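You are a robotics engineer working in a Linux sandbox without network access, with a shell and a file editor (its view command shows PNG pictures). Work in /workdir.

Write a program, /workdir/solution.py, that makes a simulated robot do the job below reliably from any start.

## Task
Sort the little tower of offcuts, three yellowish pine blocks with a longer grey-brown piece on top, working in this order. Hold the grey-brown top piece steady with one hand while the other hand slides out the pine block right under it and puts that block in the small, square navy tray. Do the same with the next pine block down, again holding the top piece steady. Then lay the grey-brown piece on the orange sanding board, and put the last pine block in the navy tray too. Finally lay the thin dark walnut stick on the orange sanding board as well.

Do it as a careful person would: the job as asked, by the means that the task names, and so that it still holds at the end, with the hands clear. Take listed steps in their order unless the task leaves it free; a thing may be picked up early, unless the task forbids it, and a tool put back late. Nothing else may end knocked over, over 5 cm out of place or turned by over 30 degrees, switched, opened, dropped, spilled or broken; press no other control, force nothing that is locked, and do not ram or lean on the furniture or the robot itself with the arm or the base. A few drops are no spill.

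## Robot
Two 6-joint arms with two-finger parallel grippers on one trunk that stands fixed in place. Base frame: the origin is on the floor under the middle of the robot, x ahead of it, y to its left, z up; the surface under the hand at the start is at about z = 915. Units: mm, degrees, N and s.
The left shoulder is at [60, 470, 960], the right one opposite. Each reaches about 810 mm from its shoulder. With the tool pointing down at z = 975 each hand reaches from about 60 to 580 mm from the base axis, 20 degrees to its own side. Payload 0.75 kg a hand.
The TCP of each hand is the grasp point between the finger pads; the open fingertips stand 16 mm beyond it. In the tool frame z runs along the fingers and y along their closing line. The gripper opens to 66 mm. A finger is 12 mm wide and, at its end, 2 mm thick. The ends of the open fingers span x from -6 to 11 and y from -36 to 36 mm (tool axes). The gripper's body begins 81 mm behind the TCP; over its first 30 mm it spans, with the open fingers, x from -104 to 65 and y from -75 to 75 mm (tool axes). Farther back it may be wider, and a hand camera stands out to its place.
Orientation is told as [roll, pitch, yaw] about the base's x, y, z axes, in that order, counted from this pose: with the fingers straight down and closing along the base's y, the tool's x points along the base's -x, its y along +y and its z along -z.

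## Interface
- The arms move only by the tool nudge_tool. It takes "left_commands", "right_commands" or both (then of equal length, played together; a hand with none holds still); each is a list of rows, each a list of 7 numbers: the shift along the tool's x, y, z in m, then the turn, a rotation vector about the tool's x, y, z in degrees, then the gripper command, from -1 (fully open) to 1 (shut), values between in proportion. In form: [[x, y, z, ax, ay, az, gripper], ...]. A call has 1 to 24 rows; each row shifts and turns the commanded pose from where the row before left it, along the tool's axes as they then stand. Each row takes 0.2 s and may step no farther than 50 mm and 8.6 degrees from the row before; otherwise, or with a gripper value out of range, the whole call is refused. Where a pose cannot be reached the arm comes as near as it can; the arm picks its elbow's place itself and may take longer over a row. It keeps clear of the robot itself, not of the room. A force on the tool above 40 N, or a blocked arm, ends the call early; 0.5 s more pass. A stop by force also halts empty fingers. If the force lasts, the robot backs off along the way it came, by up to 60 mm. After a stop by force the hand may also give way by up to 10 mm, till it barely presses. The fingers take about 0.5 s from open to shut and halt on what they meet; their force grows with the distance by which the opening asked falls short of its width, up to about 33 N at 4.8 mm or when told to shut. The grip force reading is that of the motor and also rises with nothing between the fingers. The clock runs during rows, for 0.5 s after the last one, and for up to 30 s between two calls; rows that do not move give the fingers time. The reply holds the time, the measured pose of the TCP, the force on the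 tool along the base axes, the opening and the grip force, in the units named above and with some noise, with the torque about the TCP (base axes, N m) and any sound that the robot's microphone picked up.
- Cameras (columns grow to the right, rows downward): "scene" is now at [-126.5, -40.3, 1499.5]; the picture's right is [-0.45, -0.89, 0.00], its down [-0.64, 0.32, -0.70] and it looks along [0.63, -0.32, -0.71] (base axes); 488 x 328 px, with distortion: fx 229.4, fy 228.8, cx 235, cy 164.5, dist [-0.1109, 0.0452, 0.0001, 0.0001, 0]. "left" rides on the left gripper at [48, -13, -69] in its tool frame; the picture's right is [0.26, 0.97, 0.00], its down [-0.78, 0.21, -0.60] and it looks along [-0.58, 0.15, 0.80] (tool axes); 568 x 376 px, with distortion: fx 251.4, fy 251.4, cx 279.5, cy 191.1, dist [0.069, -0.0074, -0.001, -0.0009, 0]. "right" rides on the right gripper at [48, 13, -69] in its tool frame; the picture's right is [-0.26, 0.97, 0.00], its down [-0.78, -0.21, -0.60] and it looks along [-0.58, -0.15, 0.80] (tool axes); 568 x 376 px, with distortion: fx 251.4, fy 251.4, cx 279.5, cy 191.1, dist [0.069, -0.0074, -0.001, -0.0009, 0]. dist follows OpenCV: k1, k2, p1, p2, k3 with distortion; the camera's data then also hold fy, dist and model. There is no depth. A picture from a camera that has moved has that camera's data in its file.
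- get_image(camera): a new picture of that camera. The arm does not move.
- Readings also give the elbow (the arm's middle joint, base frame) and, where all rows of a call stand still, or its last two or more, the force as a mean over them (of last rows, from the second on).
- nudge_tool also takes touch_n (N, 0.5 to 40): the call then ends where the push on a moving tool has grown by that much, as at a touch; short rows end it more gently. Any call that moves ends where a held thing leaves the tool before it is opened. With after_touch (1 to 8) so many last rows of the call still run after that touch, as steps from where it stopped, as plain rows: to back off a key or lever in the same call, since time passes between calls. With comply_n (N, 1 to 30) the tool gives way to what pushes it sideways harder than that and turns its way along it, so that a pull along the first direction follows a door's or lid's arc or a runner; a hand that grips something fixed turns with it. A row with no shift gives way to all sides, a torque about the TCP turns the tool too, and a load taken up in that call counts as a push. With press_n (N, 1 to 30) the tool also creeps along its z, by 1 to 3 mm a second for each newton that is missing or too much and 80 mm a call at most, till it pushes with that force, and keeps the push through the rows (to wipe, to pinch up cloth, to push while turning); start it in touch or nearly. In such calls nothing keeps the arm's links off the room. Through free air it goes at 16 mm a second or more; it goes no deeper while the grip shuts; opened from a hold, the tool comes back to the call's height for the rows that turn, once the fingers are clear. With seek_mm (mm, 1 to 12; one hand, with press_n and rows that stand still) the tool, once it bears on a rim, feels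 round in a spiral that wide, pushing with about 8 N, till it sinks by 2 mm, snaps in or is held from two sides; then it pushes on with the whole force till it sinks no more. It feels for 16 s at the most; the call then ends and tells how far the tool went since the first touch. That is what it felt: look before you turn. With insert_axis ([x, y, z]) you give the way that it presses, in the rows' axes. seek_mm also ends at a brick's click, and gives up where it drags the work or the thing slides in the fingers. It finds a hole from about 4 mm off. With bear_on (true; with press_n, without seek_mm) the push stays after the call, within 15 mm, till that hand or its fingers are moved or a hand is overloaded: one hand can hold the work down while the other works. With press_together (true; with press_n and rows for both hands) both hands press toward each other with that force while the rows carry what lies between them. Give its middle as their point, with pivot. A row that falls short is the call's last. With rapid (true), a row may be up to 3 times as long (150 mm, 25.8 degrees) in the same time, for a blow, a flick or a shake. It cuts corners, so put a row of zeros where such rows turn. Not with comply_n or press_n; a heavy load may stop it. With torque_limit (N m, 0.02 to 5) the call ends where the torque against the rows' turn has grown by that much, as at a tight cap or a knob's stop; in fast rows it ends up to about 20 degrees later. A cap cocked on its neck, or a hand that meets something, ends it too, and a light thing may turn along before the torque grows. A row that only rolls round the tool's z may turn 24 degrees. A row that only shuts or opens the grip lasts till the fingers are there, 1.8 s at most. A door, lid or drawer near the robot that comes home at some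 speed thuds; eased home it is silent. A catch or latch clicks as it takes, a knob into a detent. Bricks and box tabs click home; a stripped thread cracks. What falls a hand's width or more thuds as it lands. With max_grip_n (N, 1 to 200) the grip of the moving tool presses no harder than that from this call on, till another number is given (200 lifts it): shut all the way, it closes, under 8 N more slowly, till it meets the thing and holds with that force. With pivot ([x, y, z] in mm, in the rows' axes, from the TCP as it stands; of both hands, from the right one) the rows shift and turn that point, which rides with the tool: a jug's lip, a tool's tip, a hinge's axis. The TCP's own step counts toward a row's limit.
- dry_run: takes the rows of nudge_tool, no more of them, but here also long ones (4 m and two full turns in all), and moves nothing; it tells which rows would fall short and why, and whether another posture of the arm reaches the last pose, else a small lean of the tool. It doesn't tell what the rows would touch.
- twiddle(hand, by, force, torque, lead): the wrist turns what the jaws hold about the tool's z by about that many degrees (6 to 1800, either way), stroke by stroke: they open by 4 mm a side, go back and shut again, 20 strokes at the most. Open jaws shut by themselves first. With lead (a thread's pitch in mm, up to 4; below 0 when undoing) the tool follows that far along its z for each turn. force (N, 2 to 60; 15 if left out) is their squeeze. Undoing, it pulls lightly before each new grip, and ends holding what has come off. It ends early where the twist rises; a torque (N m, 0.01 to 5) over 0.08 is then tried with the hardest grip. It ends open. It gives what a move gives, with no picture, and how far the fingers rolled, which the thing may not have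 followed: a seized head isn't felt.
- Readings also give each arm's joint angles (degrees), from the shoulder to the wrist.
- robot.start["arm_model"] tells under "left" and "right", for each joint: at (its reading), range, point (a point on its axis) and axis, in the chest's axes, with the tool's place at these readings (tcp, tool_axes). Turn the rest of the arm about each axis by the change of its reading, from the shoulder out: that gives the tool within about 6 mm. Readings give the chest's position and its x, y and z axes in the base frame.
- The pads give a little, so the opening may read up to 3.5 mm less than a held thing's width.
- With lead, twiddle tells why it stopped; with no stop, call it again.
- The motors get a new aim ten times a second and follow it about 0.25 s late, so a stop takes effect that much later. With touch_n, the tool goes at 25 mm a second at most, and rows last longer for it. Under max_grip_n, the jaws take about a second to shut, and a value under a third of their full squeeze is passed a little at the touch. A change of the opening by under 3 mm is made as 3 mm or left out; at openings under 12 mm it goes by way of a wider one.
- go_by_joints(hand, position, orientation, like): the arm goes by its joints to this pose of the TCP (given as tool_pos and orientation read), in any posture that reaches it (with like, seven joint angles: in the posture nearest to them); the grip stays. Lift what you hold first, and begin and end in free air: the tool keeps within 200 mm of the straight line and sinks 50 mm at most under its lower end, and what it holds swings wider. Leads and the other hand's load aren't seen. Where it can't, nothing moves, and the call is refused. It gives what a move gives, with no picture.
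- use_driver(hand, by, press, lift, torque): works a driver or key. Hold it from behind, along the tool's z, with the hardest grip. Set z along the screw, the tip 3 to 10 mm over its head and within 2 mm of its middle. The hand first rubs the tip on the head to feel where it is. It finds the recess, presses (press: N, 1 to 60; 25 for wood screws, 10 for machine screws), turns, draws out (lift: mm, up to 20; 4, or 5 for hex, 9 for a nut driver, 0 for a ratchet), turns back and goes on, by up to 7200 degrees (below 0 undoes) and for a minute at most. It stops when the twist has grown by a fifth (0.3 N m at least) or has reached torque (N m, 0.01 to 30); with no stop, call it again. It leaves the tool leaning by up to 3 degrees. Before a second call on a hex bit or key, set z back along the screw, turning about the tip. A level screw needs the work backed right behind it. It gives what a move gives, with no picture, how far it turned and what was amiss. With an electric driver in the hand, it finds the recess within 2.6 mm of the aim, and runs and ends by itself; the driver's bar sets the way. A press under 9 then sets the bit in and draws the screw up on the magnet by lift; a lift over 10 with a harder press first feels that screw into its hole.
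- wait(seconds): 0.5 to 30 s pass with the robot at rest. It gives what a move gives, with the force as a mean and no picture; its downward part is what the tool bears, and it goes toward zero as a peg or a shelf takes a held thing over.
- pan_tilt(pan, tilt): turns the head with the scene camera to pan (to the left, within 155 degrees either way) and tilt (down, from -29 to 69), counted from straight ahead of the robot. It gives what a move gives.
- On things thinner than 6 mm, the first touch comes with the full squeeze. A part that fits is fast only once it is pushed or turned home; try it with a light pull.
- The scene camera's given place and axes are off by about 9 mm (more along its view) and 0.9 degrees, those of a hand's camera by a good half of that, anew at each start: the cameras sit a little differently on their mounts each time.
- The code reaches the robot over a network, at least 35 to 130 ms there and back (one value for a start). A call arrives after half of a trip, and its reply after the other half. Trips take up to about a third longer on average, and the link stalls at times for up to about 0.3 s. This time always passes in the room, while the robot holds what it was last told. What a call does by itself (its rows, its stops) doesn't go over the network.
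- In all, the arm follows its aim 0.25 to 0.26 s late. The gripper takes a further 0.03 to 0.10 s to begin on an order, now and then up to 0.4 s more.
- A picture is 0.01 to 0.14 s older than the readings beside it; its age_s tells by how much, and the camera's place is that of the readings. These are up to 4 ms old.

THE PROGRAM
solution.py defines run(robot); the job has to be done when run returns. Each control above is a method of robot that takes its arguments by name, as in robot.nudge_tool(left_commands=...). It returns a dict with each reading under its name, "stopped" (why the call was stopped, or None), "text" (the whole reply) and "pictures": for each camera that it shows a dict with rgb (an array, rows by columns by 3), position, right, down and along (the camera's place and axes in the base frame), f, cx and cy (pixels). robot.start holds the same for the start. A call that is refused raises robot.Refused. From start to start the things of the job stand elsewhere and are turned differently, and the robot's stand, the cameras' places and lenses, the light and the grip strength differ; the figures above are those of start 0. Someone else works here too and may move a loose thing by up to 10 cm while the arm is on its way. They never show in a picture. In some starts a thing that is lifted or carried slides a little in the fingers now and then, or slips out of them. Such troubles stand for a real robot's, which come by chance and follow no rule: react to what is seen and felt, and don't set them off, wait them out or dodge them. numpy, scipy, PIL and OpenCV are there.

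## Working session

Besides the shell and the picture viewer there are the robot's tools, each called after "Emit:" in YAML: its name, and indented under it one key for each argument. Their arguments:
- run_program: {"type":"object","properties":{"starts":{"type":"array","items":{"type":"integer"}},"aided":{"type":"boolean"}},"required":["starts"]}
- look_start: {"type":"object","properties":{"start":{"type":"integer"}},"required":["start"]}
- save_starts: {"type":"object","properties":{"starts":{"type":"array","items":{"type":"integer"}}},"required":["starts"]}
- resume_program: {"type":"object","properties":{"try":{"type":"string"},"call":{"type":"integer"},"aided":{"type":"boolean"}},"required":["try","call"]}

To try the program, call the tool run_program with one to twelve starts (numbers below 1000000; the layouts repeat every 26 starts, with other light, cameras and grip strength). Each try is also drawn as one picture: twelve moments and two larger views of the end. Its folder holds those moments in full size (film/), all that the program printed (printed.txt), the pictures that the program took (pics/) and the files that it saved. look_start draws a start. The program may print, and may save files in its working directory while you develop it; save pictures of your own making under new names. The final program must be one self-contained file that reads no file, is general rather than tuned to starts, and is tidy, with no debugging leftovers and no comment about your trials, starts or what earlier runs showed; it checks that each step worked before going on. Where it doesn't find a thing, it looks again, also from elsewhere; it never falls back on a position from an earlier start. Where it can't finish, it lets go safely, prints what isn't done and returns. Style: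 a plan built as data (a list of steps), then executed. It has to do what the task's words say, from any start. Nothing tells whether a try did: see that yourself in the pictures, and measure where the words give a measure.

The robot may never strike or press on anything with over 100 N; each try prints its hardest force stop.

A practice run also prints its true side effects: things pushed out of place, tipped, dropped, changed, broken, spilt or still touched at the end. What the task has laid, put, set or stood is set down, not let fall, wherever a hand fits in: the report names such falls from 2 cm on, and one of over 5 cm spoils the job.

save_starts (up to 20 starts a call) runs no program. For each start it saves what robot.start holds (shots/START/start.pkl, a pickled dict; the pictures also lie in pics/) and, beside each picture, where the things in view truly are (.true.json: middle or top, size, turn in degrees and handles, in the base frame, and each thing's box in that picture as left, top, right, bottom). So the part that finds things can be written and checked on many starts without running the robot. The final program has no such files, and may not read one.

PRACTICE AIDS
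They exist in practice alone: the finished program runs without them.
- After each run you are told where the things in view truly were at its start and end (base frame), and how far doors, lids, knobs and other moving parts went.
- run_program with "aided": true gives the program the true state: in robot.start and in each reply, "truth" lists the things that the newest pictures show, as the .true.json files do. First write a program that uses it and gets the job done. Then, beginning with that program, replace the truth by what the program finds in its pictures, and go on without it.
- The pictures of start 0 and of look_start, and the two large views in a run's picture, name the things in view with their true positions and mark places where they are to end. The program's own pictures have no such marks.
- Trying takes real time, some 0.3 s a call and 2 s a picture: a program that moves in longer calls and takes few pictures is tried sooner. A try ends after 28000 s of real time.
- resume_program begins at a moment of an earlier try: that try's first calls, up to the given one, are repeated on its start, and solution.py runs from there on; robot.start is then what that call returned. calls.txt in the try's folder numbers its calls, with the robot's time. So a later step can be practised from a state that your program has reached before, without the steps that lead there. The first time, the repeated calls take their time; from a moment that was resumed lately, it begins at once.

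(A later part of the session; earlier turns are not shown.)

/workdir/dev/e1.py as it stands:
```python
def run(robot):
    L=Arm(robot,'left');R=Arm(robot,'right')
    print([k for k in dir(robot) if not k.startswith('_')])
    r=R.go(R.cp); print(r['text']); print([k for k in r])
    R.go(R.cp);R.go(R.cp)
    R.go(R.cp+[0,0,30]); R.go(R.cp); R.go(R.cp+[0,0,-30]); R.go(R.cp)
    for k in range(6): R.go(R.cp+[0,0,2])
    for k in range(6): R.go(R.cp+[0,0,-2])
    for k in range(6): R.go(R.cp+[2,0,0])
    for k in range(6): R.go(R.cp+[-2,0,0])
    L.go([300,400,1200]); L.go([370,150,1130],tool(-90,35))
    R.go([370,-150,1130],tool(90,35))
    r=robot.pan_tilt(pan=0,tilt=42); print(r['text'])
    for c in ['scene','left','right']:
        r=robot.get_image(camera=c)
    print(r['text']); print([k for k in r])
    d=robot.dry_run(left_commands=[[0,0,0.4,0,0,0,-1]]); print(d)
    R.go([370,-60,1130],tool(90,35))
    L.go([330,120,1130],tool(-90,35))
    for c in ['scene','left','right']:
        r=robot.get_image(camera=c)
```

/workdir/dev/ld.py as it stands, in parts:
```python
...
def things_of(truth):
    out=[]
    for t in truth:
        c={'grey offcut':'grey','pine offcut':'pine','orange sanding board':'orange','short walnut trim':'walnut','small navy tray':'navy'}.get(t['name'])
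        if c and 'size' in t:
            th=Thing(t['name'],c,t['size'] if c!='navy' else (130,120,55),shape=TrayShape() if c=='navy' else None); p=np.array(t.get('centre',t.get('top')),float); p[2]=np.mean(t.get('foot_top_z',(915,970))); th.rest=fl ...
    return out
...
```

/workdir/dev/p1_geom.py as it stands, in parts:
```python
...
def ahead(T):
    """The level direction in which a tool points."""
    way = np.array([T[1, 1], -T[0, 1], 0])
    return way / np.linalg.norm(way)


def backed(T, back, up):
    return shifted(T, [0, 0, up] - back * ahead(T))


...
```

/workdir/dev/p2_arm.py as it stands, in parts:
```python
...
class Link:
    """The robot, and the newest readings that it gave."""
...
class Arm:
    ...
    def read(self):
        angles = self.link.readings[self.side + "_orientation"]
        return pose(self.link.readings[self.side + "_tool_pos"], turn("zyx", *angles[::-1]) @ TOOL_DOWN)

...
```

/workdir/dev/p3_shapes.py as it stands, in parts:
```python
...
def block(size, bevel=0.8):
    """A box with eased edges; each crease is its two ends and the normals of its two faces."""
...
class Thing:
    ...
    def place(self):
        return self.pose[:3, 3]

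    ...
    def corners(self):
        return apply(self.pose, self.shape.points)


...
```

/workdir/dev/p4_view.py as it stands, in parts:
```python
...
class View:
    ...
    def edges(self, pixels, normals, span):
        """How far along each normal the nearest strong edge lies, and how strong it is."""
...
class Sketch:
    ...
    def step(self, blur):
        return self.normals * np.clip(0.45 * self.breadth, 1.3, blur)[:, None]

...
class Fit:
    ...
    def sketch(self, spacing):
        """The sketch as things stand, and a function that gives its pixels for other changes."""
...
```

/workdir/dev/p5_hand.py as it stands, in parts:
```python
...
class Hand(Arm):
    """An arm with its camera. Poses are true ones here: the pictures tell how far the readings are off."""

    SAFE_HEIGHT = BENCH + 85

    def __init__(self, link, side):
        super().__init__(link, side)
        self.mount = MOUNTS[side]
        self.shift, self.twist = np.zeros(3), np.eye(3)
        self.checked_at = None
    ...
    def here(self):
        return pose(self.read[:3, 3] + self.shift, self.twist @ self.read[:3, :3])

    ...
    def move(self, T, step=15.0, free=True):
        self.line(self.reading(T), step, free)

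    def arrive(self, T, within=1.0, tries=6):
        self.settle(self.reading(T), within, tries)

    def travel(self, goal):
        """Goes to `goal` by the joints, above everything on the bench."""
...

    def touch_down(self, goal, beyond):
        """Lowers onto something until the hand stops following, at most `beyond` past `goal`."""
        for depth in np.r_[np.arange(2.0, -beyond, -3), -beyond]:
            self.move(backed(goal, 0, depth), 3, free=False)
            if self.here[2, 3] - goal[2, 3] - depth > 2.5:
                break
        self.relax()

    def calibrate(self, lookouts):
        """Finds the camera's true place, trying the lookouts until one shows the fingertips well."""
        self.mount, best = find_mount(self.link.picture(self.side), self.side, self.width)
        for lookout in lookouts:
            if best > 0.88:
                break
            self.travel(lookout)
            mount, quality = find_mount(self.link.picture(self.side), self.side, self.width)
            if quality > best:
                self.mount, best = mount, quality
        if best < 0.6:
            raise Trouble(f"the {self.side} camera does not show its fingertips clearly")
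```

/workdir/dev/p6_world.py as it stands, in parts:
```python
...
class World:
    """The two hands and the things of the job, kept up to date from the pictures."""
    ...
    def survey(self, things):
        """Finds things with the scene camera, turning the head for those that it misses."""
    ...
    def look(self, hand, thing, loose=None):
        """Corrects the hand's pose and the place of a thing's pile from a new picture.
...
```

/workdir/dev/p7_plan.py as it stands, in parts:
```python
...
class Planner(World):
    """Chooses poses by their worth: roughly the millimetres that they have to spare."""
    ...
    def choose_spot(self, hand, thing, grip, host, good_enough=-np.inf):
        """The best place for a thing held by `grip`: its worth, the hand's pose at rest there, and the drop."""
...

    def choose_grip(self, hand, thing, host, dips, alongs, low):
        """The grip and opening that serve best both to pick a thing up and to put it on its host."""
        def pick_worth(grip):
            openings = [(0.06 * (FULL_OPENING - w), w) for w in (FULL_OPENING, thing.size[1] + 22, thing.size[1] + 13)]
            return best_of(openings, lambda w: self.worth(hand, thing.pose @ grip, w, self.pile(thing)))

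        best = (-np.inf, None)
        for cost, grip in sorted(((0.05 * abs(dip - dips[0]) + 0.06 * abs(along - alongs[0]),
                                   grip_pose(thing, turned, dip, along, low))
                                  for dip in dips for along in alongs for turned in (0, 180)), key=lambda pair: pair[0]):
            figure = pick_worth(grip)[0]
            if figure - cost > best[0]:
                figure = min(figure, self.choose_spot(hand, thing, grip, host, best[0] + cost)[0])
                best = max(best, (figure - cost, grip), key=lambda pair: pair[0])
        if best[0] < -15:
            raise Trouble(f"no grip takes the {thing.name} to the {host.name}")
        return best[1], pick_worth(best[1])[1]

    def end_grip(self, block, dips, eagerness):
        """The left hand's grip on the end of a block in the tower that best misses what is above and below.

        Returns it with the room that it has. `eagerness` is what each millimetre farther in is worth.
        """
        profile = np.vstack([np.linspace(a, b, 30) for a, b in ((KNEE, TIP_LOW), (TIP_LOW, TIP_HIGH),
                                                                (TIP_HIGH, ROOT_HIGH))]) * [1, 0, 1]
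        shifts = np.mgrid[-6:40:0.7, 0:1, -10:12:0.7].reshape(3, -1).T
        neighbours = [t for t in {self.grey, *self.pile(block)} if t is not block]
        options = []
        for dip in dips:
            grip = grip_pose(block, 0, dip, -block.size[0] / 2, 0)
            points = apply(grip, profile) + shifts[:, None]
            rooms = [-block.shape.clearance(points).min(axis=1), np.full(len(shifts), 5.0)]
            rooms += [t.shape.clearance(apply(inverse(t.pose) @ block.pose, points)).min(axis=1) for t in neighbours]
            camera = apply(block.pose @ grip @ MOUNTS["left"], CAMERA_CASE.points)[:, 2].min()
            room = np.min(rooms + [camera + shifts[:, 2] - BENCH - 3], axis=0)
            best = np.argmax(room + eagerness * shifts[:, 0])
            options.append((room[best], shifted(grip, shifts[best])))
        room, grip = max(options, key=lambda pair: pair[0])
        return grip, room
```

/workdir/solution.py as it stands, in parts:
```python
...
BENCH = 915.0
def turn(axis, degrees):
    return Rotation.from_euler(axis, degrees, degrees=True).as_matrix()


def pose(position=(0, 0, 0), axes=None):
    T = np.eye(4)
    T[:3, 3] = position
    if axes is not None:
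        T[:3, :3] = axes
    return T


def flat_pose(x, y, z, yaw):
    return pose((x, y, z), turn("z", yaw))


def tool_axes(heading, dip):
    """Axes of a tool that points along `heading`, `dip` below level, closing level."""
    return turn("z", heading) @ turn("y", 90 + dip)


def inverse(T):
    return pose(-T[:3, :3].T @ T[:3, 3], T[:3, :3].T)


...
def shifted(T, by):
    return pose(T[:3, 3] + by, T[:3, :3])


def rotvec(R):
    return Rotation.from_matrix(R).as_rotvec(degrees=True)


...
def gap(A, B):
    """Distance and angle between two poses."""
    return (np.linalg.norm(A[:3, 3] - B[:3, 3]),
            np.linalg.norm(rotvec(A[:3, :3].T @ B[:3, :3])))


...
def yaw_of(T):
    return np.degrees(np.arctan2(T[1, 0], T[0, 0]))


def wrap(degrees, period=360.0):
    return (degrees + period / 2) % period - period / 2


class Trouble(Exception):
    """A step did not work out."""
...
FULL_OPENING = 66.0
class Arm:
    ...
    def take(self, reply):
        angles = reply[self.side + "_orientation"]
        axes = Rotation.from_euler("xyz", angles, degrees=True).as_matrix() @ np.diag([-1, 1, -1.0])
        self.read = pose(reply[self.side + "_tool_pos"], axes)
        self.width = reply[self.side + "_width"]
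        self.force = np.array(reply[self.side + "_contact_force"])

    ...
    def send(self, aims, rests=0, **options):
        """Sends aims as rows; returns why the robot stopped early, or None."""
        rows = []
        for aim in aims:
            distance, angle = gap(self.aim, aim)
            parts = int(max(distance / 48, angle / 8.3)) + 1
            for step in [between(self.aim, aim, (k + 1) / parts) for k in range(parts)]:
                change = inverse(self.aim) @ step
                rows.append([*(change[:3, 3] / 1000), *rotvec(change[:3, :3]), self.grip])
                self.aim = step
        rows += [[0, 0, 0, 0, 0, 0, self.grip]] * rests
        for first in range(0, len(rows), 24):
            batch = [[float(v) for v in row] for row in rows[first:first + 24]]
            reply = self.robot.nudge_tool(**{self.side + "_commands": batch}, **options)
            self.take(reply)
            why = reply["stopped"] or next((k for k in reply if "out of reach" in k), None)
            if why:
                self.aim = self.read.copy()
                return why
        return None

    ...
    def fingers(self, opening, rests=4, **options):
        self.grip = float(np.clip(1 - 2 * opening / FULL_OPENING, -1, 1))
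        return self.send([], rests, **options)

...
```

```bash
cd /workdir; cat > dev/p8_job.py <<'EOF'

# -------------------------------------------------------------------- skills

LOOKOUTS = {side: [pose((x, y * sign, 1070), tool_axes(-20 * sign, 90)) for x, y in ((420, 200), (470, 120), (370, 280))]
            for side, sign in (("left", 1), ("right", -1))}
NIP_OPENING, NIP_DIPS, NIP_PULL = 46, (25, 28, 31), 32
ADRIFT = (2.5, 2.5, 2, 1, 1.5, 2)
SLID = (4, 2.5, 0, 0, 0, 4)


class Job(Planner):
    """The skills that the plan is made of. Each ends with a check, and raises Trouble if that fails."""

    def grips(self, thing):
        """The dips, places along it and fingertip height from which a thing's grip is chosen."""
        if thing is self.grey:
            return (50, 45, 55, 40), (-30,), 1
        if thing is self.stick:
            return (60, 65, 55, 70, 50, 75, 45, 80), (0,), 2
        return (60, 65, 55, 70, 50, 45), (0, 10, 20), 3

    def hover(self, hand, thing, aim, offset, loose=None):
        """Goes to an offset from the pose that `aim` chooses, and looks; again if the thing lay elsewhere."""
        for _ in range(4):
            before = thing.pose
            hand.travel(backed(aim(), *offset))
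            self.look(hand, thing, loose)
            distance, angle = gap(before, thing.pose)
            if distance < 20 and angle < 12:
                return
        raise Trouble(f"the {thing.name} does not stay put")

    def close_in(self, hand, thing, grip, offsets, within, loose=None):
        """Brings the hand to a grip by way of some offsets, looking at each, until it is seen to be there."""
        for offset in offsets + [(0, 0)] * 4:
            before = thing.pose
            hand.arrive(backed(thing.pose @ grip, *offset), 2.0 if any(offset) else 0.7 * within)
            self.look(hand, thing, loose)
            if gap(before, thing.pose)[0] > 12:
                raise Trouble(f"the {thing.name} has moved")
            distance, angle = gap(hand.here, thing.pose @ grip)
            if not any(offset) and distance < within and angle < 2.0:
                return
        if distance > 2 * within:
            raise Trouble(f"the {hand.side} hand does not get to the {thing.name}")

    def clasp(self, hand, thing):
        hand.fingers(0)
        if not -4.5 < hand.width - thing.size[1] < 2.5:
            raise Trouble(f"the {hand.side} hand closed to {hand.width} mm, which is not the {thing.name}")
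        in_hand = inverse(hand.here) @ thing.pose
        lengthwise = in_hand[:3, 0] * [1, 0, 1] / np.linalg.norm(in_hand[::2, 0])
        across = np.array([0, np.sign(in_hand[1, 1]), 0])
        hand.in_hand = pose(in_hand[:3, 3] * [1, 0, 1], np.column_stack([lengthwise, across, np.cross(lengthwise, across)]))
        hand.held, thing.holder, thing.host = thing, hand, None

    def release(self, hand, host, underside):
        """Opens the fingers a little from a thing that now lies flat at the given height."""
        thing = hand.held
        thing.rest = flat_pose(*thing.place[:2], underside + thing.size[2] / 2, yaw_of(thing.pose))
        hand.held, thing.holder, thing.host, thing.doubt = None, None, host, 3.0
        hand.fingers(thing.size[1] + RELEASE_GAP)

    def carry(self, hand, T, step=4.0):
        """Moves the held thing straight to the pose T."""
        hand.move(T @ inverse(hand.in_hand), step, free=False)

    def pick(self, hand, thing, host):
        def choose():
            return self.choose_grip(hand, thing, host, *self.grips(thing))

        hand.fingers(FULL_OPENING)
        self.hover(hand, thing, lambda: thing.pose @ choose()[0], (45, 65))
        grip, opening = choose()
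        hand.fingers(opening)
        self.close_in(hand, thing, grip, [(15, 25)], 1.6)
        self.clasp(hand, thing)

    def lay(self, hand, host):
        thing = hand.held

        def choose():
            worth, goal, drop = self.choose_spot(hand, thing, inverse(hand.in_hand), host)
            if worth < -15:
                raise Trouble(f"the {thing.name} does not fit on the {host.name} as it is held")
            return goal, drop

        over = (0, host.corners[:, 2].max() - BENCH + 28)
        self.hover(hand, host, lambda: choose()[0], (30, over[1] + 20))
        goal, drop = choose()
        spot = inverse(host.pose) @ goal @ hand.in_hand
        for offset in (over, (0, drop + 14)):
            hand.arrive(backed(host.pose @ spot @ inverse(hand.in_hand), *offset), 1.2)
            before = host.pose
            self.look(hand, host)
            if gap(before, host.pose)[0] > 12:
                raise Trouble(f"the {host.name} has moved")
        goal = host.pose @ spot @ inverse(hand.in_hand)
        hand.arrive(backed(goal, 0, drop + 6), 1.2)
        hand.touch_down(goal, 8 - 1.6 * drop)
        self.release(hand, host, (host.pose @ spot)[2, 3] - thing.size[2] / 2)
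        hand.move(backed(hand.here, *over), 8)
        hand.fingers(FULL_OPENING)
        hand.move(backed(hand.here, 25, 10))
        fit = self.look(hand, host, {thing: (5, 5, 2, 3, 3, 5)})
        if fit.quality[thing] < 0.4:
            raise Trouble(f"the {thing.name} is not seen on the {host.name}")

    # The steps of the plan.

    def get_ready(self):
        for hand in (self.left, self.right):
            hand.calibrate(LOOKOUTS[hand.side])
            hand.travel(PARKED[hand.side])
        self.survey([self.bottom, self.tray, self.board, self.stick])

    def make_room(self):
        hand = self.left
        for thing, back in ((self.bottom, 110), (self.tray, 90)):
            def lookout():
                way = thing.place - hand.shoulder
                return pose([*thing.place[:2], BENCH + 120], tool_axes(np.degrees(np.arctan2(way[1], way[0])), 55))
            self.hover(hand, thing, lookout, (back, 0))
        hand.travel(PARKED["left"])

    def steady(self, thing):
        hand = self.right
        if hand.held is not thing:
            self.pick(hand, thing, self.board)
            self.hold = thing.pose @ pose((7, 0, 5), turn("y", 2.5))
            self.carry(hand, shifted(thing.pose, (0, 0, 4)), 2)
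        for _ in range(3):
            hand.arrive(self.hold @ inverse(hand.in_hand))
            self.look(hand, self.bottom)
            if gap(thing.pose, self.hold)[0] < 1.5:
                break

    def slide_out(self, block):
        hand, loose = self.left, {self.grey: ADRIFT}
        underside = block.corners[:, 2].min()

        def nip():
            return self.end_grip(block, NIP_DIPS, 0)[0]

        def pulled(by):
            return flat_pose(*self.bottom.place[:2], underside + block.size[2] / 2, yaw_of(self.bottom.pose)) @ pose((-by, 0, 0))

        hand.fingers(NIP_OPENING)
        self.hover(hand, block, lambda: block.pose @ nip(), (55, 65), loose)
        self.close_in(hand, block, nip(), [(18, 18)], 1.2, loose)
        self.clasp(hand, block)
        self.carry(hand, shifted(block.pose, (0, 0, 2.5)), 2)
        self.carry(hand, shifted(pulled(NIP_PULL), (0, 0, 2.5)))
        self.carry(hand, pulled(NIP_PULL), 2)
        self.release(hand, self.bottom, underside)
        hand.fingers(NIP_OPENING + 4)
        loose[block] = SLID
        hand.move(backed(hand.here, 18, 14), 6)
        self.look(hand, block, loose)
        grip = self.end_grip(block, (50,), 0.12)[0]
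        hand.move(backed(block.pose @ grip, 30, 25))
        self.close_in(hand, block, grip, [(14, 14)], 1.5, loose)
        self.clasp(hand, block)
        clear = 56 + block.size[0] / 2
        self.carry(hand, shifted(block.pose, (0, 0, 2.5)), 2)
        self.carry(hand, shifted(pulled(clear), (0, 0, 2.5)), 6)
        self.look(hand, self.bottom, {self.grey: ADRIFT})
        down = shifted(pulled(clear), (0, 0, BENCH - underside))
        hand.arrive(backed(down @ inverse(hand.in_hand), 0, 6), 1.5)
        hand.touch_down(down @ inverse(hand.in_hand), 8)
        self.release(hand, None, BENCH)
        hand.fingers(NIP_OPENING + 4)
        hand.move(backed(hand.here, 25, 40), 8)

    def put(self, hand, thing, host):
        if hand.held is not thing:
            self.pick(hand, thing, host)
        hand.move(backed(hand.here, 5, 15), 5, free=False)
        hand.move(backed(hand.here, 25, 35), 10)
        self.lay(hand, host)

    def park(self, hand):
        hand.travel(PARKED[hand.side])


# ---------------------------------------------------------------------- plan


def plan(job):
    """The steps in their order: what each is to achieve, its skill, and the skill's arguments."""
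    left, right = job.left, job.right
    return [
        ("find the things", job.get_ready, ()),
        ("make room beside the tower", job.make_room, ()),
        ("hold the grey-brown piece", job.steady, (job.grey,)),
        ("slide out the top pine block", job.slide_out, (job.top,)),
        ("put the top pine block in the tray", job.put, (left, job.top, job.tray)),
        ("keep hold of the grey-brown piece", job.steady, (job.grey,)),
        ("slide out the middle pine block", job.slide_out, (job.middle,)),
        ("put the middle pine block in the tray", job.put, (left, job.middle, job.tray)),
        ("take the left hand aside", job.park, (left,)),
        ("lay the grey-brown piece on the board", job.put, (right, job.grey, job.board)),
        ("take the right hand aside", job.park, (right,)),
        ("put the bottom pine block in the tray", job.put, (left, job.bottom, job.tray)),
        ("take the left hand away", job.park, (left,)),
        ("lay the walnut stick on the board", job.put, (right, job.stick, job.board)),
        ("take the right hand away", job.park, (right,)),
    ]


def run(robot):
    job = Job(robot)
    steps = plan(job)
    for number, (purpose, skill, arguments) in enumerate(steps):
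        try:
            skill(*arguments)
        except Trouble as trouble:
            print(f"Stopped, because {trouble}. Not done:", "; ".join(step[0] for step in steps[number:]))
            return
    print("The job is done.")
EOF
cat > dev/debug.py <<'EOF'


# ---- development only
import os as _os, pickle as _pk, time as _tm, traceback as _tb
np.set_printoptions(precision=1, suppress=True, linewidth=200)
_S = dict(f=None, job=None, calls=0, pics=0, truth=[], pic=None, rec=[], depth=0)
def _log(*a):
    if _S['f'] is None: _S['f'] = open('log.txt', 'w')
    j = _S['job']
    print('[%d %.0fs]' % (_S['calls'], j.link.readings['time'] if j else 0), *a, file=_S['f'], flush=True)
def _ps(T):
    a = ahead(T)
    return '%s h%.1f d%.1f r%.1f' % (T[:3, 3], np.degrees(np.arctan2(a[1], a[0])), np.degrees(np.arcsin(-T[2, 2])), np.degrees(np.arcsin(T[2, 1])))
_do = Link.do
def _do2(self, control, **k):
    why = _do(self, control, **k); _S['calls'] += 1
    if why: _log('STOP', control, why, '|', self.readings.get('text', '')[:0])
    for key in self.readings:
        if 'sound' in key or 'heard' in key: _log('SOUND', key, self.readings[key])
    side = k.get('hand') or ('left' if 'left_commands' in k else 'right' if 'right_commands' in k else None)
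    if side:
        h = getattr(_S['job'], side)
        if _S.get('g') is None: _S['g'] = open('moves.txt', 'w')
        print(_S['calls'], self.readings['time'], side, control, len(k.get(side + '_commands', [])), _ps(h.here), 'aim-read', None if h.aim is None else h.aim[:3, 3] - h.read[:3, 3], 'w', h.width, 'F', self.readings[side + '_contact_force'], file=_S['g'], flush=True)
    return why
Link.do = _do2
def _pic2(self, camera):
    r = self.robot.get_image(camera=camera); _S['calls'] += 1; _S['pics'] += 1
    _S['truth'] = r.get('truth', []); _S['pic'] = r['pictures'][camera]
    return r['pictures'][camera]
Link.picture = _pic2
def _true(th):
    name = {'grey': 'grey offcut', 'pine': 'pine offcut', 'orange': 'orange sanding board', 'walnut': 'short walnut trim', 'navy': 'small navy tray'}[th.colour]
    for t in _S['truth']:
        if t['name'] == name and 'size' in t and (th.colour != 'pine' or sorted(np.round(t['size'])) == sorted(th.size)):
            p = np.array(t.get('centre', t.get('top')), float)
            if th.colour == 'navy': p[2] -= 27.5
            return p, t.get('yaw', np.nan)
def _errs(things):
    out = []
    for th in things:
        t = _true(th)
        if t is not None and th.pose is not None:
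            out.append('%s%s y%.1f' % (th.name.split()[0], th.place - t[0], wrap(yaw_of(th.pose) - t[1], 180)))
    return ' '.join(out)
def _draw(fit, text):
    v = fit.view
    im = (255 * (v.rgb.clip(0, 255) / 255.) ** 0.7).astype('uint8')[:, :, ::-1].copy()
    im = cv2.resize(im, None, fx=1.5, fy=1.5, interpolation=cv2.INTER_CUBIC)
    try:
        sk, pr = fit.sketch(5)
        if len(sk.points):
            px = pr(fit.change[None])[0]; off, st = v.edges(px, sk.normals, 2)
            for p, g in zip(px, (np.abs(off) < 1.3) & (st > .4)):
                cv2.circle(im, (int((p[0] + .5) * 1.5), int((p[1] + .5) * 1.5)), 1, (0, 255, 0) if g else (0, 0, 255), -1)
    except Exception as e: text += ' ERR'
    cv2.putText(im, '%d %s %.2f' % (_S['calls'], text, fit.overall), (4, 22), 0, 0.8, (0, 255, 255), 2)
    _S['n'] = _S.get('n', 0) + 1
    cv2.imwrite('fit_%03d_%03d.jpg' % (_S['calls'], _S['n']), im, [cv2.IMWRITE_JPEG_QUALITY, 88])
_run = Fit.run
def _run2(self, *a, **k):
    _run(self, *a, **k); _S['fits'] = _S.get('fits', []) + [self]
    return self
Fit.run = _run2
def _state(j):
    return dict(things={t.name: (t.rest, t.host and t.host.name, t.holder and t.holder.side, t.doubt, t.size) for t in j.things},
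                hands={h.side: (h.mount, h.shift, h.twist, h.checked_at, h.held and h.held.name, h.in_hand) for h in (j.left, j.right)},
                readings={k: v for k, v in j.link.readings.items() if k.startswith(('left_', 'right_'))}, scene_shift=j.scene_shift)
_look = World.look
def _look2(self, hand, thing, loose=None, *a, **k):
    before, st, t0 = hand.here, _state(self), _tm.process_time(); _S['fits'] = []
    fit = None
    try:
        fit = _look(self, hand, thing, loose, *a, **k)
        return fit
    finally:
        _S['rec'].append(dict(call=_S['calls'], state=st, side=hand.side, thing=thing.name, loose={t.name: s for t, s in (loose or {}).items()}, pic={k: v for k, v in _S['pic'].items() if k != 'rgb'}, truth=_S['truth']))
        f = fit or (_S['fits'][-1] if _S['fits'] else None)
        if f:
            _log(' look', hand.side[0], thing.name, 'FAILED' if fit is None else '', 'n%d q%.2f' % (len(_S['fits']), f.overall), {t.name.split()[0]: '%.2f/%d' % (q, f.shown[t]) for t, q in f.quality.items()},
                 'corr', hand.here[:3, 3] - before[:3, 3], rotvec(hand.here[:3, :3] @ before[:3, :3].T), '| err', _errs(list(f.start) + ([hand.held] if hand.held else [])), 'cpu%.1f' % (_tm.process_time() - t0))
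            _draw(f, hand.side[0] + ' ' + thing.name)
World.look = _look2
_lah = World.look_at_held
def _lah2(self, hand, view):
    before, held = hand.in_hand, hand.held; n = len(_S.get('fits', []))
    try: return _lah(self, hand, view)
    finally:
        if hand.held:
            d = inverse(before) @ hand.in_hand
            _log('   held', held.name, ['%.2f' % f.overall for f in _S['fits'][n:]], 'moved', d[:3, 3], rotvec(d[:3, :3]), 'w', hand.width)
World.look_at_held = _lah2
def _wrap(cls, name, after=None):
    old = getattr(cls, name)
    def new(self, *a, **k):
        words = [getattr(x, 'name', getattr(x, 'side', '')) for x in a]
        if after is None: _log('==', name, *words)
        try: r = old(self, *a, **k)
        except Trouble as e:
            if not getattr(e, 'told', 0): _log('TROUBLE in', name, *words, ':', e); e.told = 1
            raise
        if after: _log(' ', name, *words, after(self, r, *a))
        return r
    setattr(cls, name, new)
for _n in ('get_ready', 'make_room', 'steady', 'slide_out', 'put', 'pick', 'lay', 'park', 'recover', 'find', 'push_tray', 'check', 'give_up'):
    if hasattr(Job, _n): _wrap(Job, _n)
_wrap(World, 'survey', lambda s, r, *a: _errs(s.things))
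_wrap(Hand, 'calibrate', lambda s, r, *a: (s.side, s.mount[:3, 3] - MOUNTS[s.side][:3, 3]))
_wrap(Hand, 'touch_down', lambda s, r, goal, b: 'above goal %s beyond %.1f' % (s.here[:3, 3] - goal[:3, 3], b))
_wrap(Job, 'clasp', lambda s, r, h, t: 'w %.1f hand %s' % (h.width, _ps(h.here)))
_wrap(Job, 'close_in', lambda s, r, h, t, g, *a: 'off %s %s' % (h.here[:3, 3] - (t.pose @ g)[:3, 3], rotvec(h.here[:3, :3] @ (t.pose @ g)[:3, :3].T)))
_wrap(Planner, 'end_grip', lambda s, r, *a: 'room %.1f %s' % (r[1], _ps(r[0])))
_wrap(Planner, 'choose_grip', lambda s, r, h, t, *a: 'open %.0f %s' % (r[1], _ps(t.pose @ r[0])))
_cs = Planner.choose_spot
def _cs2(self, hand, thing, grip, host, good_enough=None):
    if good_enough is not None: return _cs(self, hand, thing, grip, host, good_enough)
    r = _cs(self, hand, thing, grip, host); _log('  spot worth %.1f' % r[0], None if r[1] is None else _ps(r[1]), 'drop', r[2]); return r
Planner.choose_spot = _cs2
_init = World.__init__
def _init2(self, robot):
    _init(self, robot); _S['job'] = self
World.__init__ = _init2
_main = run
def run(robot):
    try: _main(robot)
    except Exception:
        _log(_tb.format_exc()); raise
    finally:
        _log('END pics', _S['pics']); _pk.dump(_S['rec'], open('rec.pkl', 'wb'))
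EOF
cat > build.sh <<'EOF'
#!/bin/bash
cd /workdir; cat dev/p[0-9]*_*.py > solution.py
[ "$1" = final ] || cat dev/debug.py >> solution.py
python -c "import ast;ast.parse(open('/workdir/solution.py').read())" && wc -l solution.py
EOF
chmod +x build.sh; ./build.sh; python -c "
exec(open('/workdir/solution.py').read())
import pickle
s=pickle.load(open('/workdir/shots/0/start.pkl','rb'));print(s.keys())"; python - <<'EOF'
import json,glob
t=json.load(open(glob.glob('/workdir/shots/0/pics/*scene*.true.json')[0]))
print(t if isinstance(t,dict) and len(str(t))<300 else str(t)[:2500])
EOF
```

```text
1480 solution.py
dict_keys(['stopped', 'text', 'time', 'left_tool_pos', 'left_orientation', 'left_contact_force', 'left_torque', 'left_width', 'left_finger_force', 'left_joint angles', 'left_elbow', 'right_tool_pos', 'right_orientation', 'right_contact_force', 'right_torque', 'right_width', 'right_finger_force', 'right_joint angles', 'right_elbow', 'chest position', 'chest axes', 'head pan, tilt', 'pictures', 'arm_model'])
{'time_s': 0.0, 'things': [{'name': 'grey offcut', 'centre': [370.0, -50.0, 966.0], 'size': [130.0, 40.0, 12.0], 'yaw': -90.0, 'tilt': 0, 'foot_top_z': [960.0, 972.0], 'box': [137, 174, 183, 201]}, {'name': 'pine offcut', 'centre': [370.0, -50.0, 951.0], 'size': [100.0, 30.0, 18.0], 'yaw': -90.0, 'tilt': 0, 'foot_top_z': [942.0, 960.0], 'box': [146, 186, 179, 201]}, {'name': 'pine offcut', 'centre': [370.0, -50.0, 934.0], 'size': [85.0, 30.0, 15.0], 'yaw': -90.0, 'tilt': 0, 'foot_top_z': [927.0, 942.0], 'box': [149, 190, 178, 203]}, {'name': 'orange sanding board', 'centre': [550.0, -256.0, 924.0], 'size': [160.0, 215.0, 18.0], 'yaw': -119.0, 'tilt': 0, 'foot_top_z': [915.0, 933.0], 'box': [178, 124, 228, 165]}, {'name': 'pine offcut', 'centre': [370.0, -50.0, 921.0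], 'size': [85.0, 30.0, 12.0], 'yaw': -90.0, 'tilt': 0, 'foot_top_z': [915.0, 927.0], 'box': [151, 193, 178, 205]}, {'name': 'short walnut trim', 'centre': [282.0, -185.0, 920.0], 'size': [110.0, 12.0, 10.0], 'yaw': 79.0, 'tilt': 0, 'foot_top_z': [915.0, 925.0], 'box': [197, 196, 233, 208]}, {'name': 'drill chuck', 'centre': [422.0, 542.0, 1100.0], 'moves': 'turns', 'axis': [-0.88, -0.47, 0.0], 'pivot': [422.0, 542.0, 1100.0], 'now': 0.0, 'shut_open': [0.0, 360.0]}, {'name': 'trim router', 'centre': [350.0, 676.0, 1071.0], 'size': [112.0, 93.0, 211.0], 'yaw': -78.0, 'tilt': 180, 'foot_top_z': [965.0, 1176.0]}, {'name': 'router switch', 'centre': [297.0, 682.0, 1023.0], 'handles': [[295.0, 681.0, 1023.0]], 'moves': 'slides', 'axis': [0.21, -0.98, 0.0], 'now': 0.0, 'shut_open': [0.0, 12.0]}, {'name': 'cordless drill', 'centre': [501.0, 584.0, 1048.0], 'size': [140.0, 68.0, 166.0], 'yaw': 28.0, 'tilt': 180, 'foot_top_z': [965.0, 1131.0]}, {'name': 'pack two release button', 'centre': [463.0, 564.0, 948.0], 'handles': [[456.0, 560.0, 948.0]], 'moves': 'slides', 'axis': [0.88, 0.47, 0.0], 'now': -0.0, 'shut_open': [0.0, 4.0]}, {'name': 'battery pack', 'centre': [350.0, 676.0, 940.0], 'size': [112.0, 74.0, 50.0], 'yaw': -78.0, 'tilt': 180, 'foot_top_z': [915.0, 965.0]}, {'name': 'thin side template', 'centre': [410.0, 292.0, 919.0], 'size': [330.0, 260.0, 9.0], 'yaw': -94.0, 'tilt': 0, 'foot_top_z': [915.0, 924.0], 'box': [-23, 179, 107, 292]}, {'name': 'battery pack', 'centre': [510.0, 589.0, 940.0], 'size': [112.0, 74.0, 50.0], 'yaw': 28.0, 'tilt': 180, 'foot_top_z': [915.0, 965.0]}, {'name': 'brad nailer', 'centre': [659.0, 490.0, 1072.0], 'size': [174.0, 78.0, 213.0], 'yaw': 115.0, 'tilt': 180, 'f
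```

Emit:
run_program:
  starts: [0]
  aided: true

```text
start 0: the program ran to its end; ended at 181 s after 124 calls; force stops 0; side effects: offcut dark is still touched; pine offcut is still touched; picture: runs/010_start0/film.png
truly, at the start (base frame, mm): grey offcut middle [370.0, -50.0, 966.0], turned -90.0 degrees; pine offcut middle [370.0, -50.0, 951.0], turned -90.0 degrees; pine offcut middle [370.0, -50.0, 934.0], turned -90.0 degrees; orange sanding board middle [550.0, -256.0, 924.0], turned -119.0 degrees; pine offcut middle [370.0, -50.0, 921.0], turned -90.0 degrees; short walnut trim middle [282.0, -185.0, 920.0], turned 79.0 degrees; drill chuck middle [422.0, 542.0, 1100.0], turned to 0.0 degrees (shut 0.0, open 360.0); trim router middle [350.0, 676.0, 1071.0], turned -78.0 degrees; router switch middle [297.0, 682.0, 1023.0], slid to 0.0 (shut 0.0, open 12.0); cordless drill middle [501.0, 584.0, 1048.0], turned 28.0 degrees; pack two release button middle [463.0, 564.0, 948.0], slid to -0.0 (shut 0.0, open 4.0); battery pack middle [350.0, 676.0, 940.0], turned -78.0 degrees; thin side template middle [410.0, 292.0, 919.0], turned -94.0 degrees; battery pack middle [510.0, 589.0, 940.0], turned 28.0 degrees; brad nailer middle [659.0, 490.0, 1072.0], turned 115.0 degrees; nailer trigger middle [660.0, 488.0, 1081.0], slid to -0.0 (shut 0.0, open 7.0)
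truly, at the end (base frame, mm): grey offcut middle [370.0, -58.0, 973.0], turned -90.0 degrees; pine offcut middle [549.0, 15.0, 946.0], turned -80.0 degrees; small navy tray top [545.0, 22.0, 918.0], turned 100.0 degrees; pine offcut middle [370.0, -50.0, 934.0], turned -90.0 degrees; orange sanding board middle [550.0, -256.0, 924.0], turned -119.0 degrees; pine offcut middle [370.0, -50.0, 921.0], turned -90.0 degrees; short walnut trim middle [282.0, -185.0, 920.0], turned 79.0 degrees; small navy tray middle [545.0, 22.0, 942.0], turned 100.0 degrees; thin side template middle [410.0, 292.0, 919.0], turned -94.0 degrees; blue parts tray middle [870.0, -150.0, 954.0], turned -90.0 degrees
truly, parts that move: drill chuck turns from 0 (shut) to 360 (open) degrees: 0 at the start, 0 to 0 on the way, 0 at the end; router switch slides from 0 (shut) to 12 (open) mm: 0 at the start, 0 to 0 on the way, 0 at the end; pack two release button slides from 0 (shut) to 4 (open) mm: -0 at the start, -0 to -0 on the way, -0 at the end; nailer trigger slides from 0 (shut) to 7 (open) mm: -0 at the start, -0 to -0 on the way, -0 at the end; drill trigger slides from 0 (shut) to 8 (open) mm: -0 at the start, -0 to -0 on the way, -0 at the end; nailer safety nose slides from 0 (shut) to 6 (open) mm: -0 at the start, -0 to -0 on the way, -0 at the end; pack three release button slides from 0 (shut) to 4 (open) mm: -0 at the start, -0 to -0 on the way, -0 at the end
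Stopped, because the left camera does not show the navy tray where it should be. Not done: put the top pine block in the tray; keep hold of the grey-brown piece; slide out the middle pine block; put the middle pine block in the tray; take the left hand aside; lay the grey-brown piece on the board; take the right hand aside; put the bottom pine block in the tray; take the left hand away; lay the walnut stick on the board; take the right hand away
```

```bash
cd /workdir/runs/010_start0; cut -c1-330 log.txt; ls | head -80
```

```text
[0 0s] == get_ready
[1 0s]   calibrate  ('left', array([ 2.1, -6.2, -0.6]))
[5 4s]   calibrate  ('right', array([-6.2,  3.9,  5.2]))
[10 10s]   survey  bottom[-12.5   9.9   0. ] y-0.5 middle[-12.5   9.9   0.5] y-0.5 top[-12.5   9.9   0. ] y-0.5 grey-brown[-12.5   9.9   0. ] y-0.5 sanding[-13.2   7.    0. ] y89.5 walnut[-16.    6.2   0. ] y-0.6
[10 10s] == make_room
[13 22s]  look l bottom pine block  n1 q0.96 {'bottom': '0.99/32', 'middle': '0.98/5', 'top': '0.98/7', 'grey-brown': '0.95/93'} corr [-2.1  2.3  0.3] [ 1.5 -0.8 -1.5] | err bottom[-1.7 -2.2  0. ] y0.1 middle[-1.7 -2.2  0.5] y0.1 top[-1.7 -2.2  0. ] y0.1 grey-brown[-1.7 -2.2  0. ] y0.1 cpu0.6
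[16 26s]  look l navy tray  n5 q0.56 {'navy': '0.56/147'} corr [-1.   0.9  3.2] [-0.3 -0.1 -0.3] | err navy[ 13.  -10.8  52. ] y-0.4 cpu2.4
[18 35s] == steady grey-brown piece
[18 35s] == pick right grey-brown piece sanding board
[19 36s]   choose_grip right grey-brown piece sanding board    open 66 [368.4 -86.2 978.6] h90.1 d50.0 r0.0
[22 41s]  look r grey-brown piece  n1 q0.83 {'bottom': '0.00/0', 'middle': '1.00/1', 'top': '0.58/13', 'grey-brown': '0.85/137'} corr [-0.5 -2.7  3.7] [ 1.  -1.2  1.7] | err bottom[-1.7 -2.1 -0. ] y0.1 middle[-1.7 -2.1  0.5] y0.1 top[-1.7 -2.1 -0. ] y0.1 grey-brown[-1.7 -2.1  0. ] y0.1 cpu0.4
[22 41s]   choose_grip right grey-brown piece sanding board    open 66 [368.4 -86.  978.6] h90.1 d50.0 r0.0
[27 48s]  look r grey-brown piece  n1 q0.81 {'bottom': '0.93/5', 'middle': '0.99/4', 'top': '0.65/24', 'grey-brown': '0.83/193'} corr [-0.2 -0.2 -0.7] [ 0.3 -0.1  0.1] | err bottom[-1.6 -2.  -0. ] y0.0 middle[-1.6 -2.   0.5] y0.0 top[-1.6 -2.  -0. ] y0.0 grey-brown[-1.6 -2.   0. ] y0.0 cpu0.5
[31 52s]  look r grey-brown piece  n1 q0.75 {'bottom': '0.84/20', 'middle': '0.87/5', 'top': '0.86/7', 'grey-brown': '0.74/226'} corr [ 0.   0.1 -0.5] [-0.1 -0.1 -0. ] | err bottom[-1.6 -2.1  0. ] y0.1 middle[-1.6 -2.1  0.5] y0.1 top[-1.6 -2.1  0. ] y0.1 grey-brown[-1.6 -2.1  0. ] y0.1 cpu0.5
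[35 56s]  look r grey-brown piece  n1 q0.71 {'bottom': '0.92/11', 'middle': '0.83/5', 'top': '0.80/7', 'grey-brown': '0.70/232'} corr [-0.1 -0.   0.1] [-0. -0. -0.] | err bottom[-1.6 -2.1  0. ] y0.1 middle[-1.6 -2.1  0.5] y0.1 top[-1.6 -2.1  0. ] y0.1 grey-brown[-1.6 -2.1  0. ] y0.1 cpu0.5
[35 56s]   close_in right grey-brown piece    off [-0.3  0.3  0.8] [ 0.  -0.2 -0.1]
[36 57s]   clasp right grey-brown piece w 38.8 hand [368.7 -86.6 980.1] h90.1 d50.0 r-0.1
[41 62s]    held grey-brown piece ['0.65', '0.38'] moved [0. 0. 0.] [0. 0. 0.] w 38.8
[41 62s]  look r bottom pine block  n3 q0.83 {'bottom': '0.81/18', 'middle': '0.89/4', 'top': '0.00/0'} corr [ 0.1 -0.  -0.1] [-0.  -0.1 -0. ] | err bottom[-1.6 -2.1  0. ] y0.2 middle[-1.6 -2.1  0.5] y0.2 top[-1.6 -2.1  0. ] y0.2 grey-brown[-2.  -0.7  0.1] y0.1 cpu0.8
[41 62s] == slide_out top pine block
[42 64s]   end_grip top pine block   room 4.4 [-60.7   0.    0.9] h-0.0 d25.0 r0.0
[47 74s]  look l top pine block  n1 q0.93 {'bottom': '0.60/1', 'middle': '0.92/6', 'top': '0.95/30', 'grey-brown': '0.92/57'} corr [ 4.  -0.6 -1.6] [-1.3 -0.9  0.8] | err bottom[-1.7 -2.1  0. ] y0.2 middle[-1.7 -2.1  0.5] y0.2 top[-1.7 -2.1  0. ] y0.2 grey-brown[-2.6 -0.9  0.1] y-0.0 cpu0.3
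[47 74s]   end_grip top pine block   room 4.4 [-60.7   0.    1.6] h-0.0 d25.0 r0.0
[50 78s]  look l top pine block  n1 q0.91 {'bottom': '0.96/41', 'middle': '0.95/14', 'top': '0.94/40', 'grey-brown': '0.86/63'} corr [ 0.6 -1.2 -0.8] [-0.3  0.1  0.1] | err bottom[-1.9 -1.6  0. ] y0.2 middle[-1.9 -1.6  0.5] y0.2 top[-1.9 -1.6  0. ] y0.2 grey-brown[-2.6 -1.3  0.6] y0.1 cpu0.3
[53 81s]  look l top pine block  n1 q0.87 {'bottom': '0.92/41', 'middle': '0.92/14', 'top': '0.96/50', 'grey-brown': '0.79/73'} corr [ 0.4 -0.1  0.1] [-0.1 -0.1  0. ] | err bottom[-2.1 -1.4  0. ] y0.2 middle[-2.1 -1.4  0.5] y0.2 top[-2.1 -1.4  0. ] y0.2 grey-brown[-2.7 -1.5  0.7] y-0.0 cpu0.3
[53 81s]   close_in left top pine block     off [ 0.4 -0.9 -0.3] [ 0.2  0.2 -0.2]
[54 82s]   clasp left top pine block w 28.9 hand [368.3   8.2 953.3] h-90.1 d24.9 r-0.1
[61 93s]  look l top pine block  n1 q0.88 {'bottom': '0.80/27', 'middle': '0.96/8', 'grey-brown': '0.84/42', 'top': '0.96/43'} corr [-0.1  0.  -0.3] [-0.3 -0.  -0.2] | err bottom[-2.2 -1.3  0. ] y0.3 middle[-2.2 -1.3  0.5] y0.3 grey-brown[-2.4 -1.9  0.1] y0.2 top[-1.8 -1.8  0. ] y-0.1 cpu0.2
[61 93s]   end_grip top pine block   room 5.0 [-32.6   0.   -1.4] h-0.0 d50.0 r0.0
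[65 98s]  look l top pine block  n1 q0.85 {'bottom': '0.94/33', 'middle': '1.00/1', 'grey-brown': '0.75/69', 'top': '0.91/63'} corr [-2.2  1.2  0.5] [ 1.2  1.2 -0.4] | err bottom[-2.2 -1.5  0. ] y0.2 middle[-2.2 -1.5  0.5] y0.2 grey-brown[-2.4 -1.3  0.8] y0.6 top[-1.6 -2.8  0. ] y0.3 cpu0.4
[68 101s]  look l top pine block  n1 q0.86 {'bottom': '0.85/38', 'middle': '0.00/0', 'grey-brown': '0.89/84', 'top': '0.83/96'} corr [ 0.2  0.1 -1. ] [ 0.1 -0.1 -0.1] | err bottom[-2.2 -1.1  0. ] y0.5 middle[-2.2 -1.1  0.5] y0.5 grey-brown[-2.5 -2.8  0.5] y-0.1 top[-1.8 -2.3  0. ] y0.1 cpu0.3
[71 104s]  look l top pine block  n1 q0.82 {'bottom': '0.93/29', 'middle': '0.00/0', 'grey-brown': '0.84/83', 'top': '0.77/97'} corr [ 0.3 -0.1  0.2] [0. 0. 0.] | err bottom[-2.3 -0.9  0. ] y0.5 middle[-2.3 -0.9  0.5] y0.5 grey-brown[-2.6 -2.9  0.4] y-0.3 top[-1.8 -2.3  0. ] y0.1 cpu0.3
[71 104s]   close_in left top pine block     off [-0.  -0.3  0.1] [-0.1  0.6 -0.5]
[72 105s]   clasp left top pine block w 28.9 hand [366.7  12.  950.1] h-90.7 d49.9 r-0.7
[75 110s]    held top pine block ['0.82'] moved [-1.1 -0.3  1.1] [-0.2  0.2 -0.4] w 28.9
[75 110s]  look l bottom pine block  n2 q0.90 {'bottom': '0.00/0', 'middle': '0.00/0', 'grey-brown': '0.90/34'} corr [-0.5 -0.3  0.8] [-0.9  0.1 -0.1] | err bottom[-2.3 -0.9  0. ] y0.5 middle[-2.3 -0.9  0.5] y0.5 grey-brown[-2.4 -2.8  0.3] y-0.4 top[-2.8 -0.6  1.6] y-0.8 cpu0.3
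[84 122s]   touch_down   above goal [ 1.5 -1.2 12.7] beyond 8.0
[87 128s] == put left top pine block navy tray
[87 128s] == pick left top pine block navy tray
[88 129s]   choose_grip left top pine block navy tray    open 66 [368.5  47.9 935.6] h-89.4 d50.0 r0.0
[95 140s]  look l top pine block  n1 q0.96 {'top': '0.96/100'} corr [-0.5 -0.4  0.8] [-0.3  0.1  1.3] | err top[-1.9 -0.5  0. ] y2.2 cpu0.2
[95 140s]   choose_grip left top pine block navy tray    open 66 [369.   50.  935.2] h-90.8 d45.0 r0.0
[102 152s]  look l top pine block  n1 q0.87 {'top': '0.87/143'} corr [ 1.  -0.9 -1. ] [0.8 0.  0.2] | err top[-2.2 -0.2  0. ] y2.1 cpu0.2
[106 156s]  look l top pine block  n1 q0.70 {'top': '0.70/241'} corr [ 0.1  0.4 -0.5] [-0.5 -1.   0.1] | err top[-2.2 -0.4  0. ] y2.0 cpu0.4
[106 156s]   close_in left top pine block    off [ 0.2  0.3 -0.5] [-0.8 -1.1  0.4]
[107 158s]   clasp left top pine block w 28.9 hand [368.6  50.3 934.9] h-90.6 d44.2 r1.1
[109 162s] == lay left navy tray
[109 162s]   spot worth 1.0 [559.4   6.  937.9] h-78.5 d44.2 r0.0 drop 0
[113 167s]    held top pine block ['0.72'] moved [-0.1  0.1  0.5] [-0.9 -0.3 -0.4] w 28.9
[113 167s]  look l navy tray  n2 q0.90 {'navy': '0.90/65'} corr [11.8 -2.1 -3.5] [-2.1 -1.5 -0.4] | err navy[ 12.4 -10.7  28. ] y-0.4 top[ 9.9 -3.8 -3. ] y1.7 cpu0.5
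[113 167s]   spot worth 0.7 [558.7   5.9 937.3] h-78.2 d44.5 r0.9 drop 0
[116 171s]    held top pine block ['0.74'] moved [-0. -0.  0.] [-0.  0. -0.] w 28.9
[116 171s]  look l navy tray  n2 q0.87 {'navy': '0.87/60'} corr [ 0.1 -0.5 -0.8] [ 0.1  0.2 -0.3] | err navy[ 12.4 -10.6  28. ] y-0.3 top[11.8 -6.  -3.3] y1.2 cpu0.4
[124 181s]    held top pine block ['0.36', '0.08'] moved [0. 0. 0.] [0. 0. 0.] w 28.9
[124 181s]  look l navy tray FAILED n3 q0.00 {'navy': '0.00/0'} corr [0. 0. 0.] [0. 0. 0.] | err navy[12.4 -8.6 52. ] y0.7 top[ 9.6 -4.2 -3.7] y1.6 cpu1.0
[124 181s] TROUBLE in lay left navy tray : the left camera does not show the navy tray where it should be
[124 181s] END pics 24
calls.txt
film
film.png
fit_013_001.jpg
fit_016_002.jpg
fit_022_003.jpg
fit_027_004.jpg
fit_031_005.jpg
fit_035_006.jpg
fit_041_007.jpg
fit_047_008.jpg
fit_050_009.jpg
fit_053_010.jpg
fit_061_011.jpg
fit_065_012.jpg
fit_068_013.jpg
fit_071_014.jpg
fit_075_015.jpg
fit_095_016.jpg
fit_102_017.jpg
fit_106_018.jpg
fit_113_019.jpg
fit_116_020.jpg
fit_124_021.jpg
log.txt
moves.txt
pics
printed.txt
rec.pkl
solution.py
```

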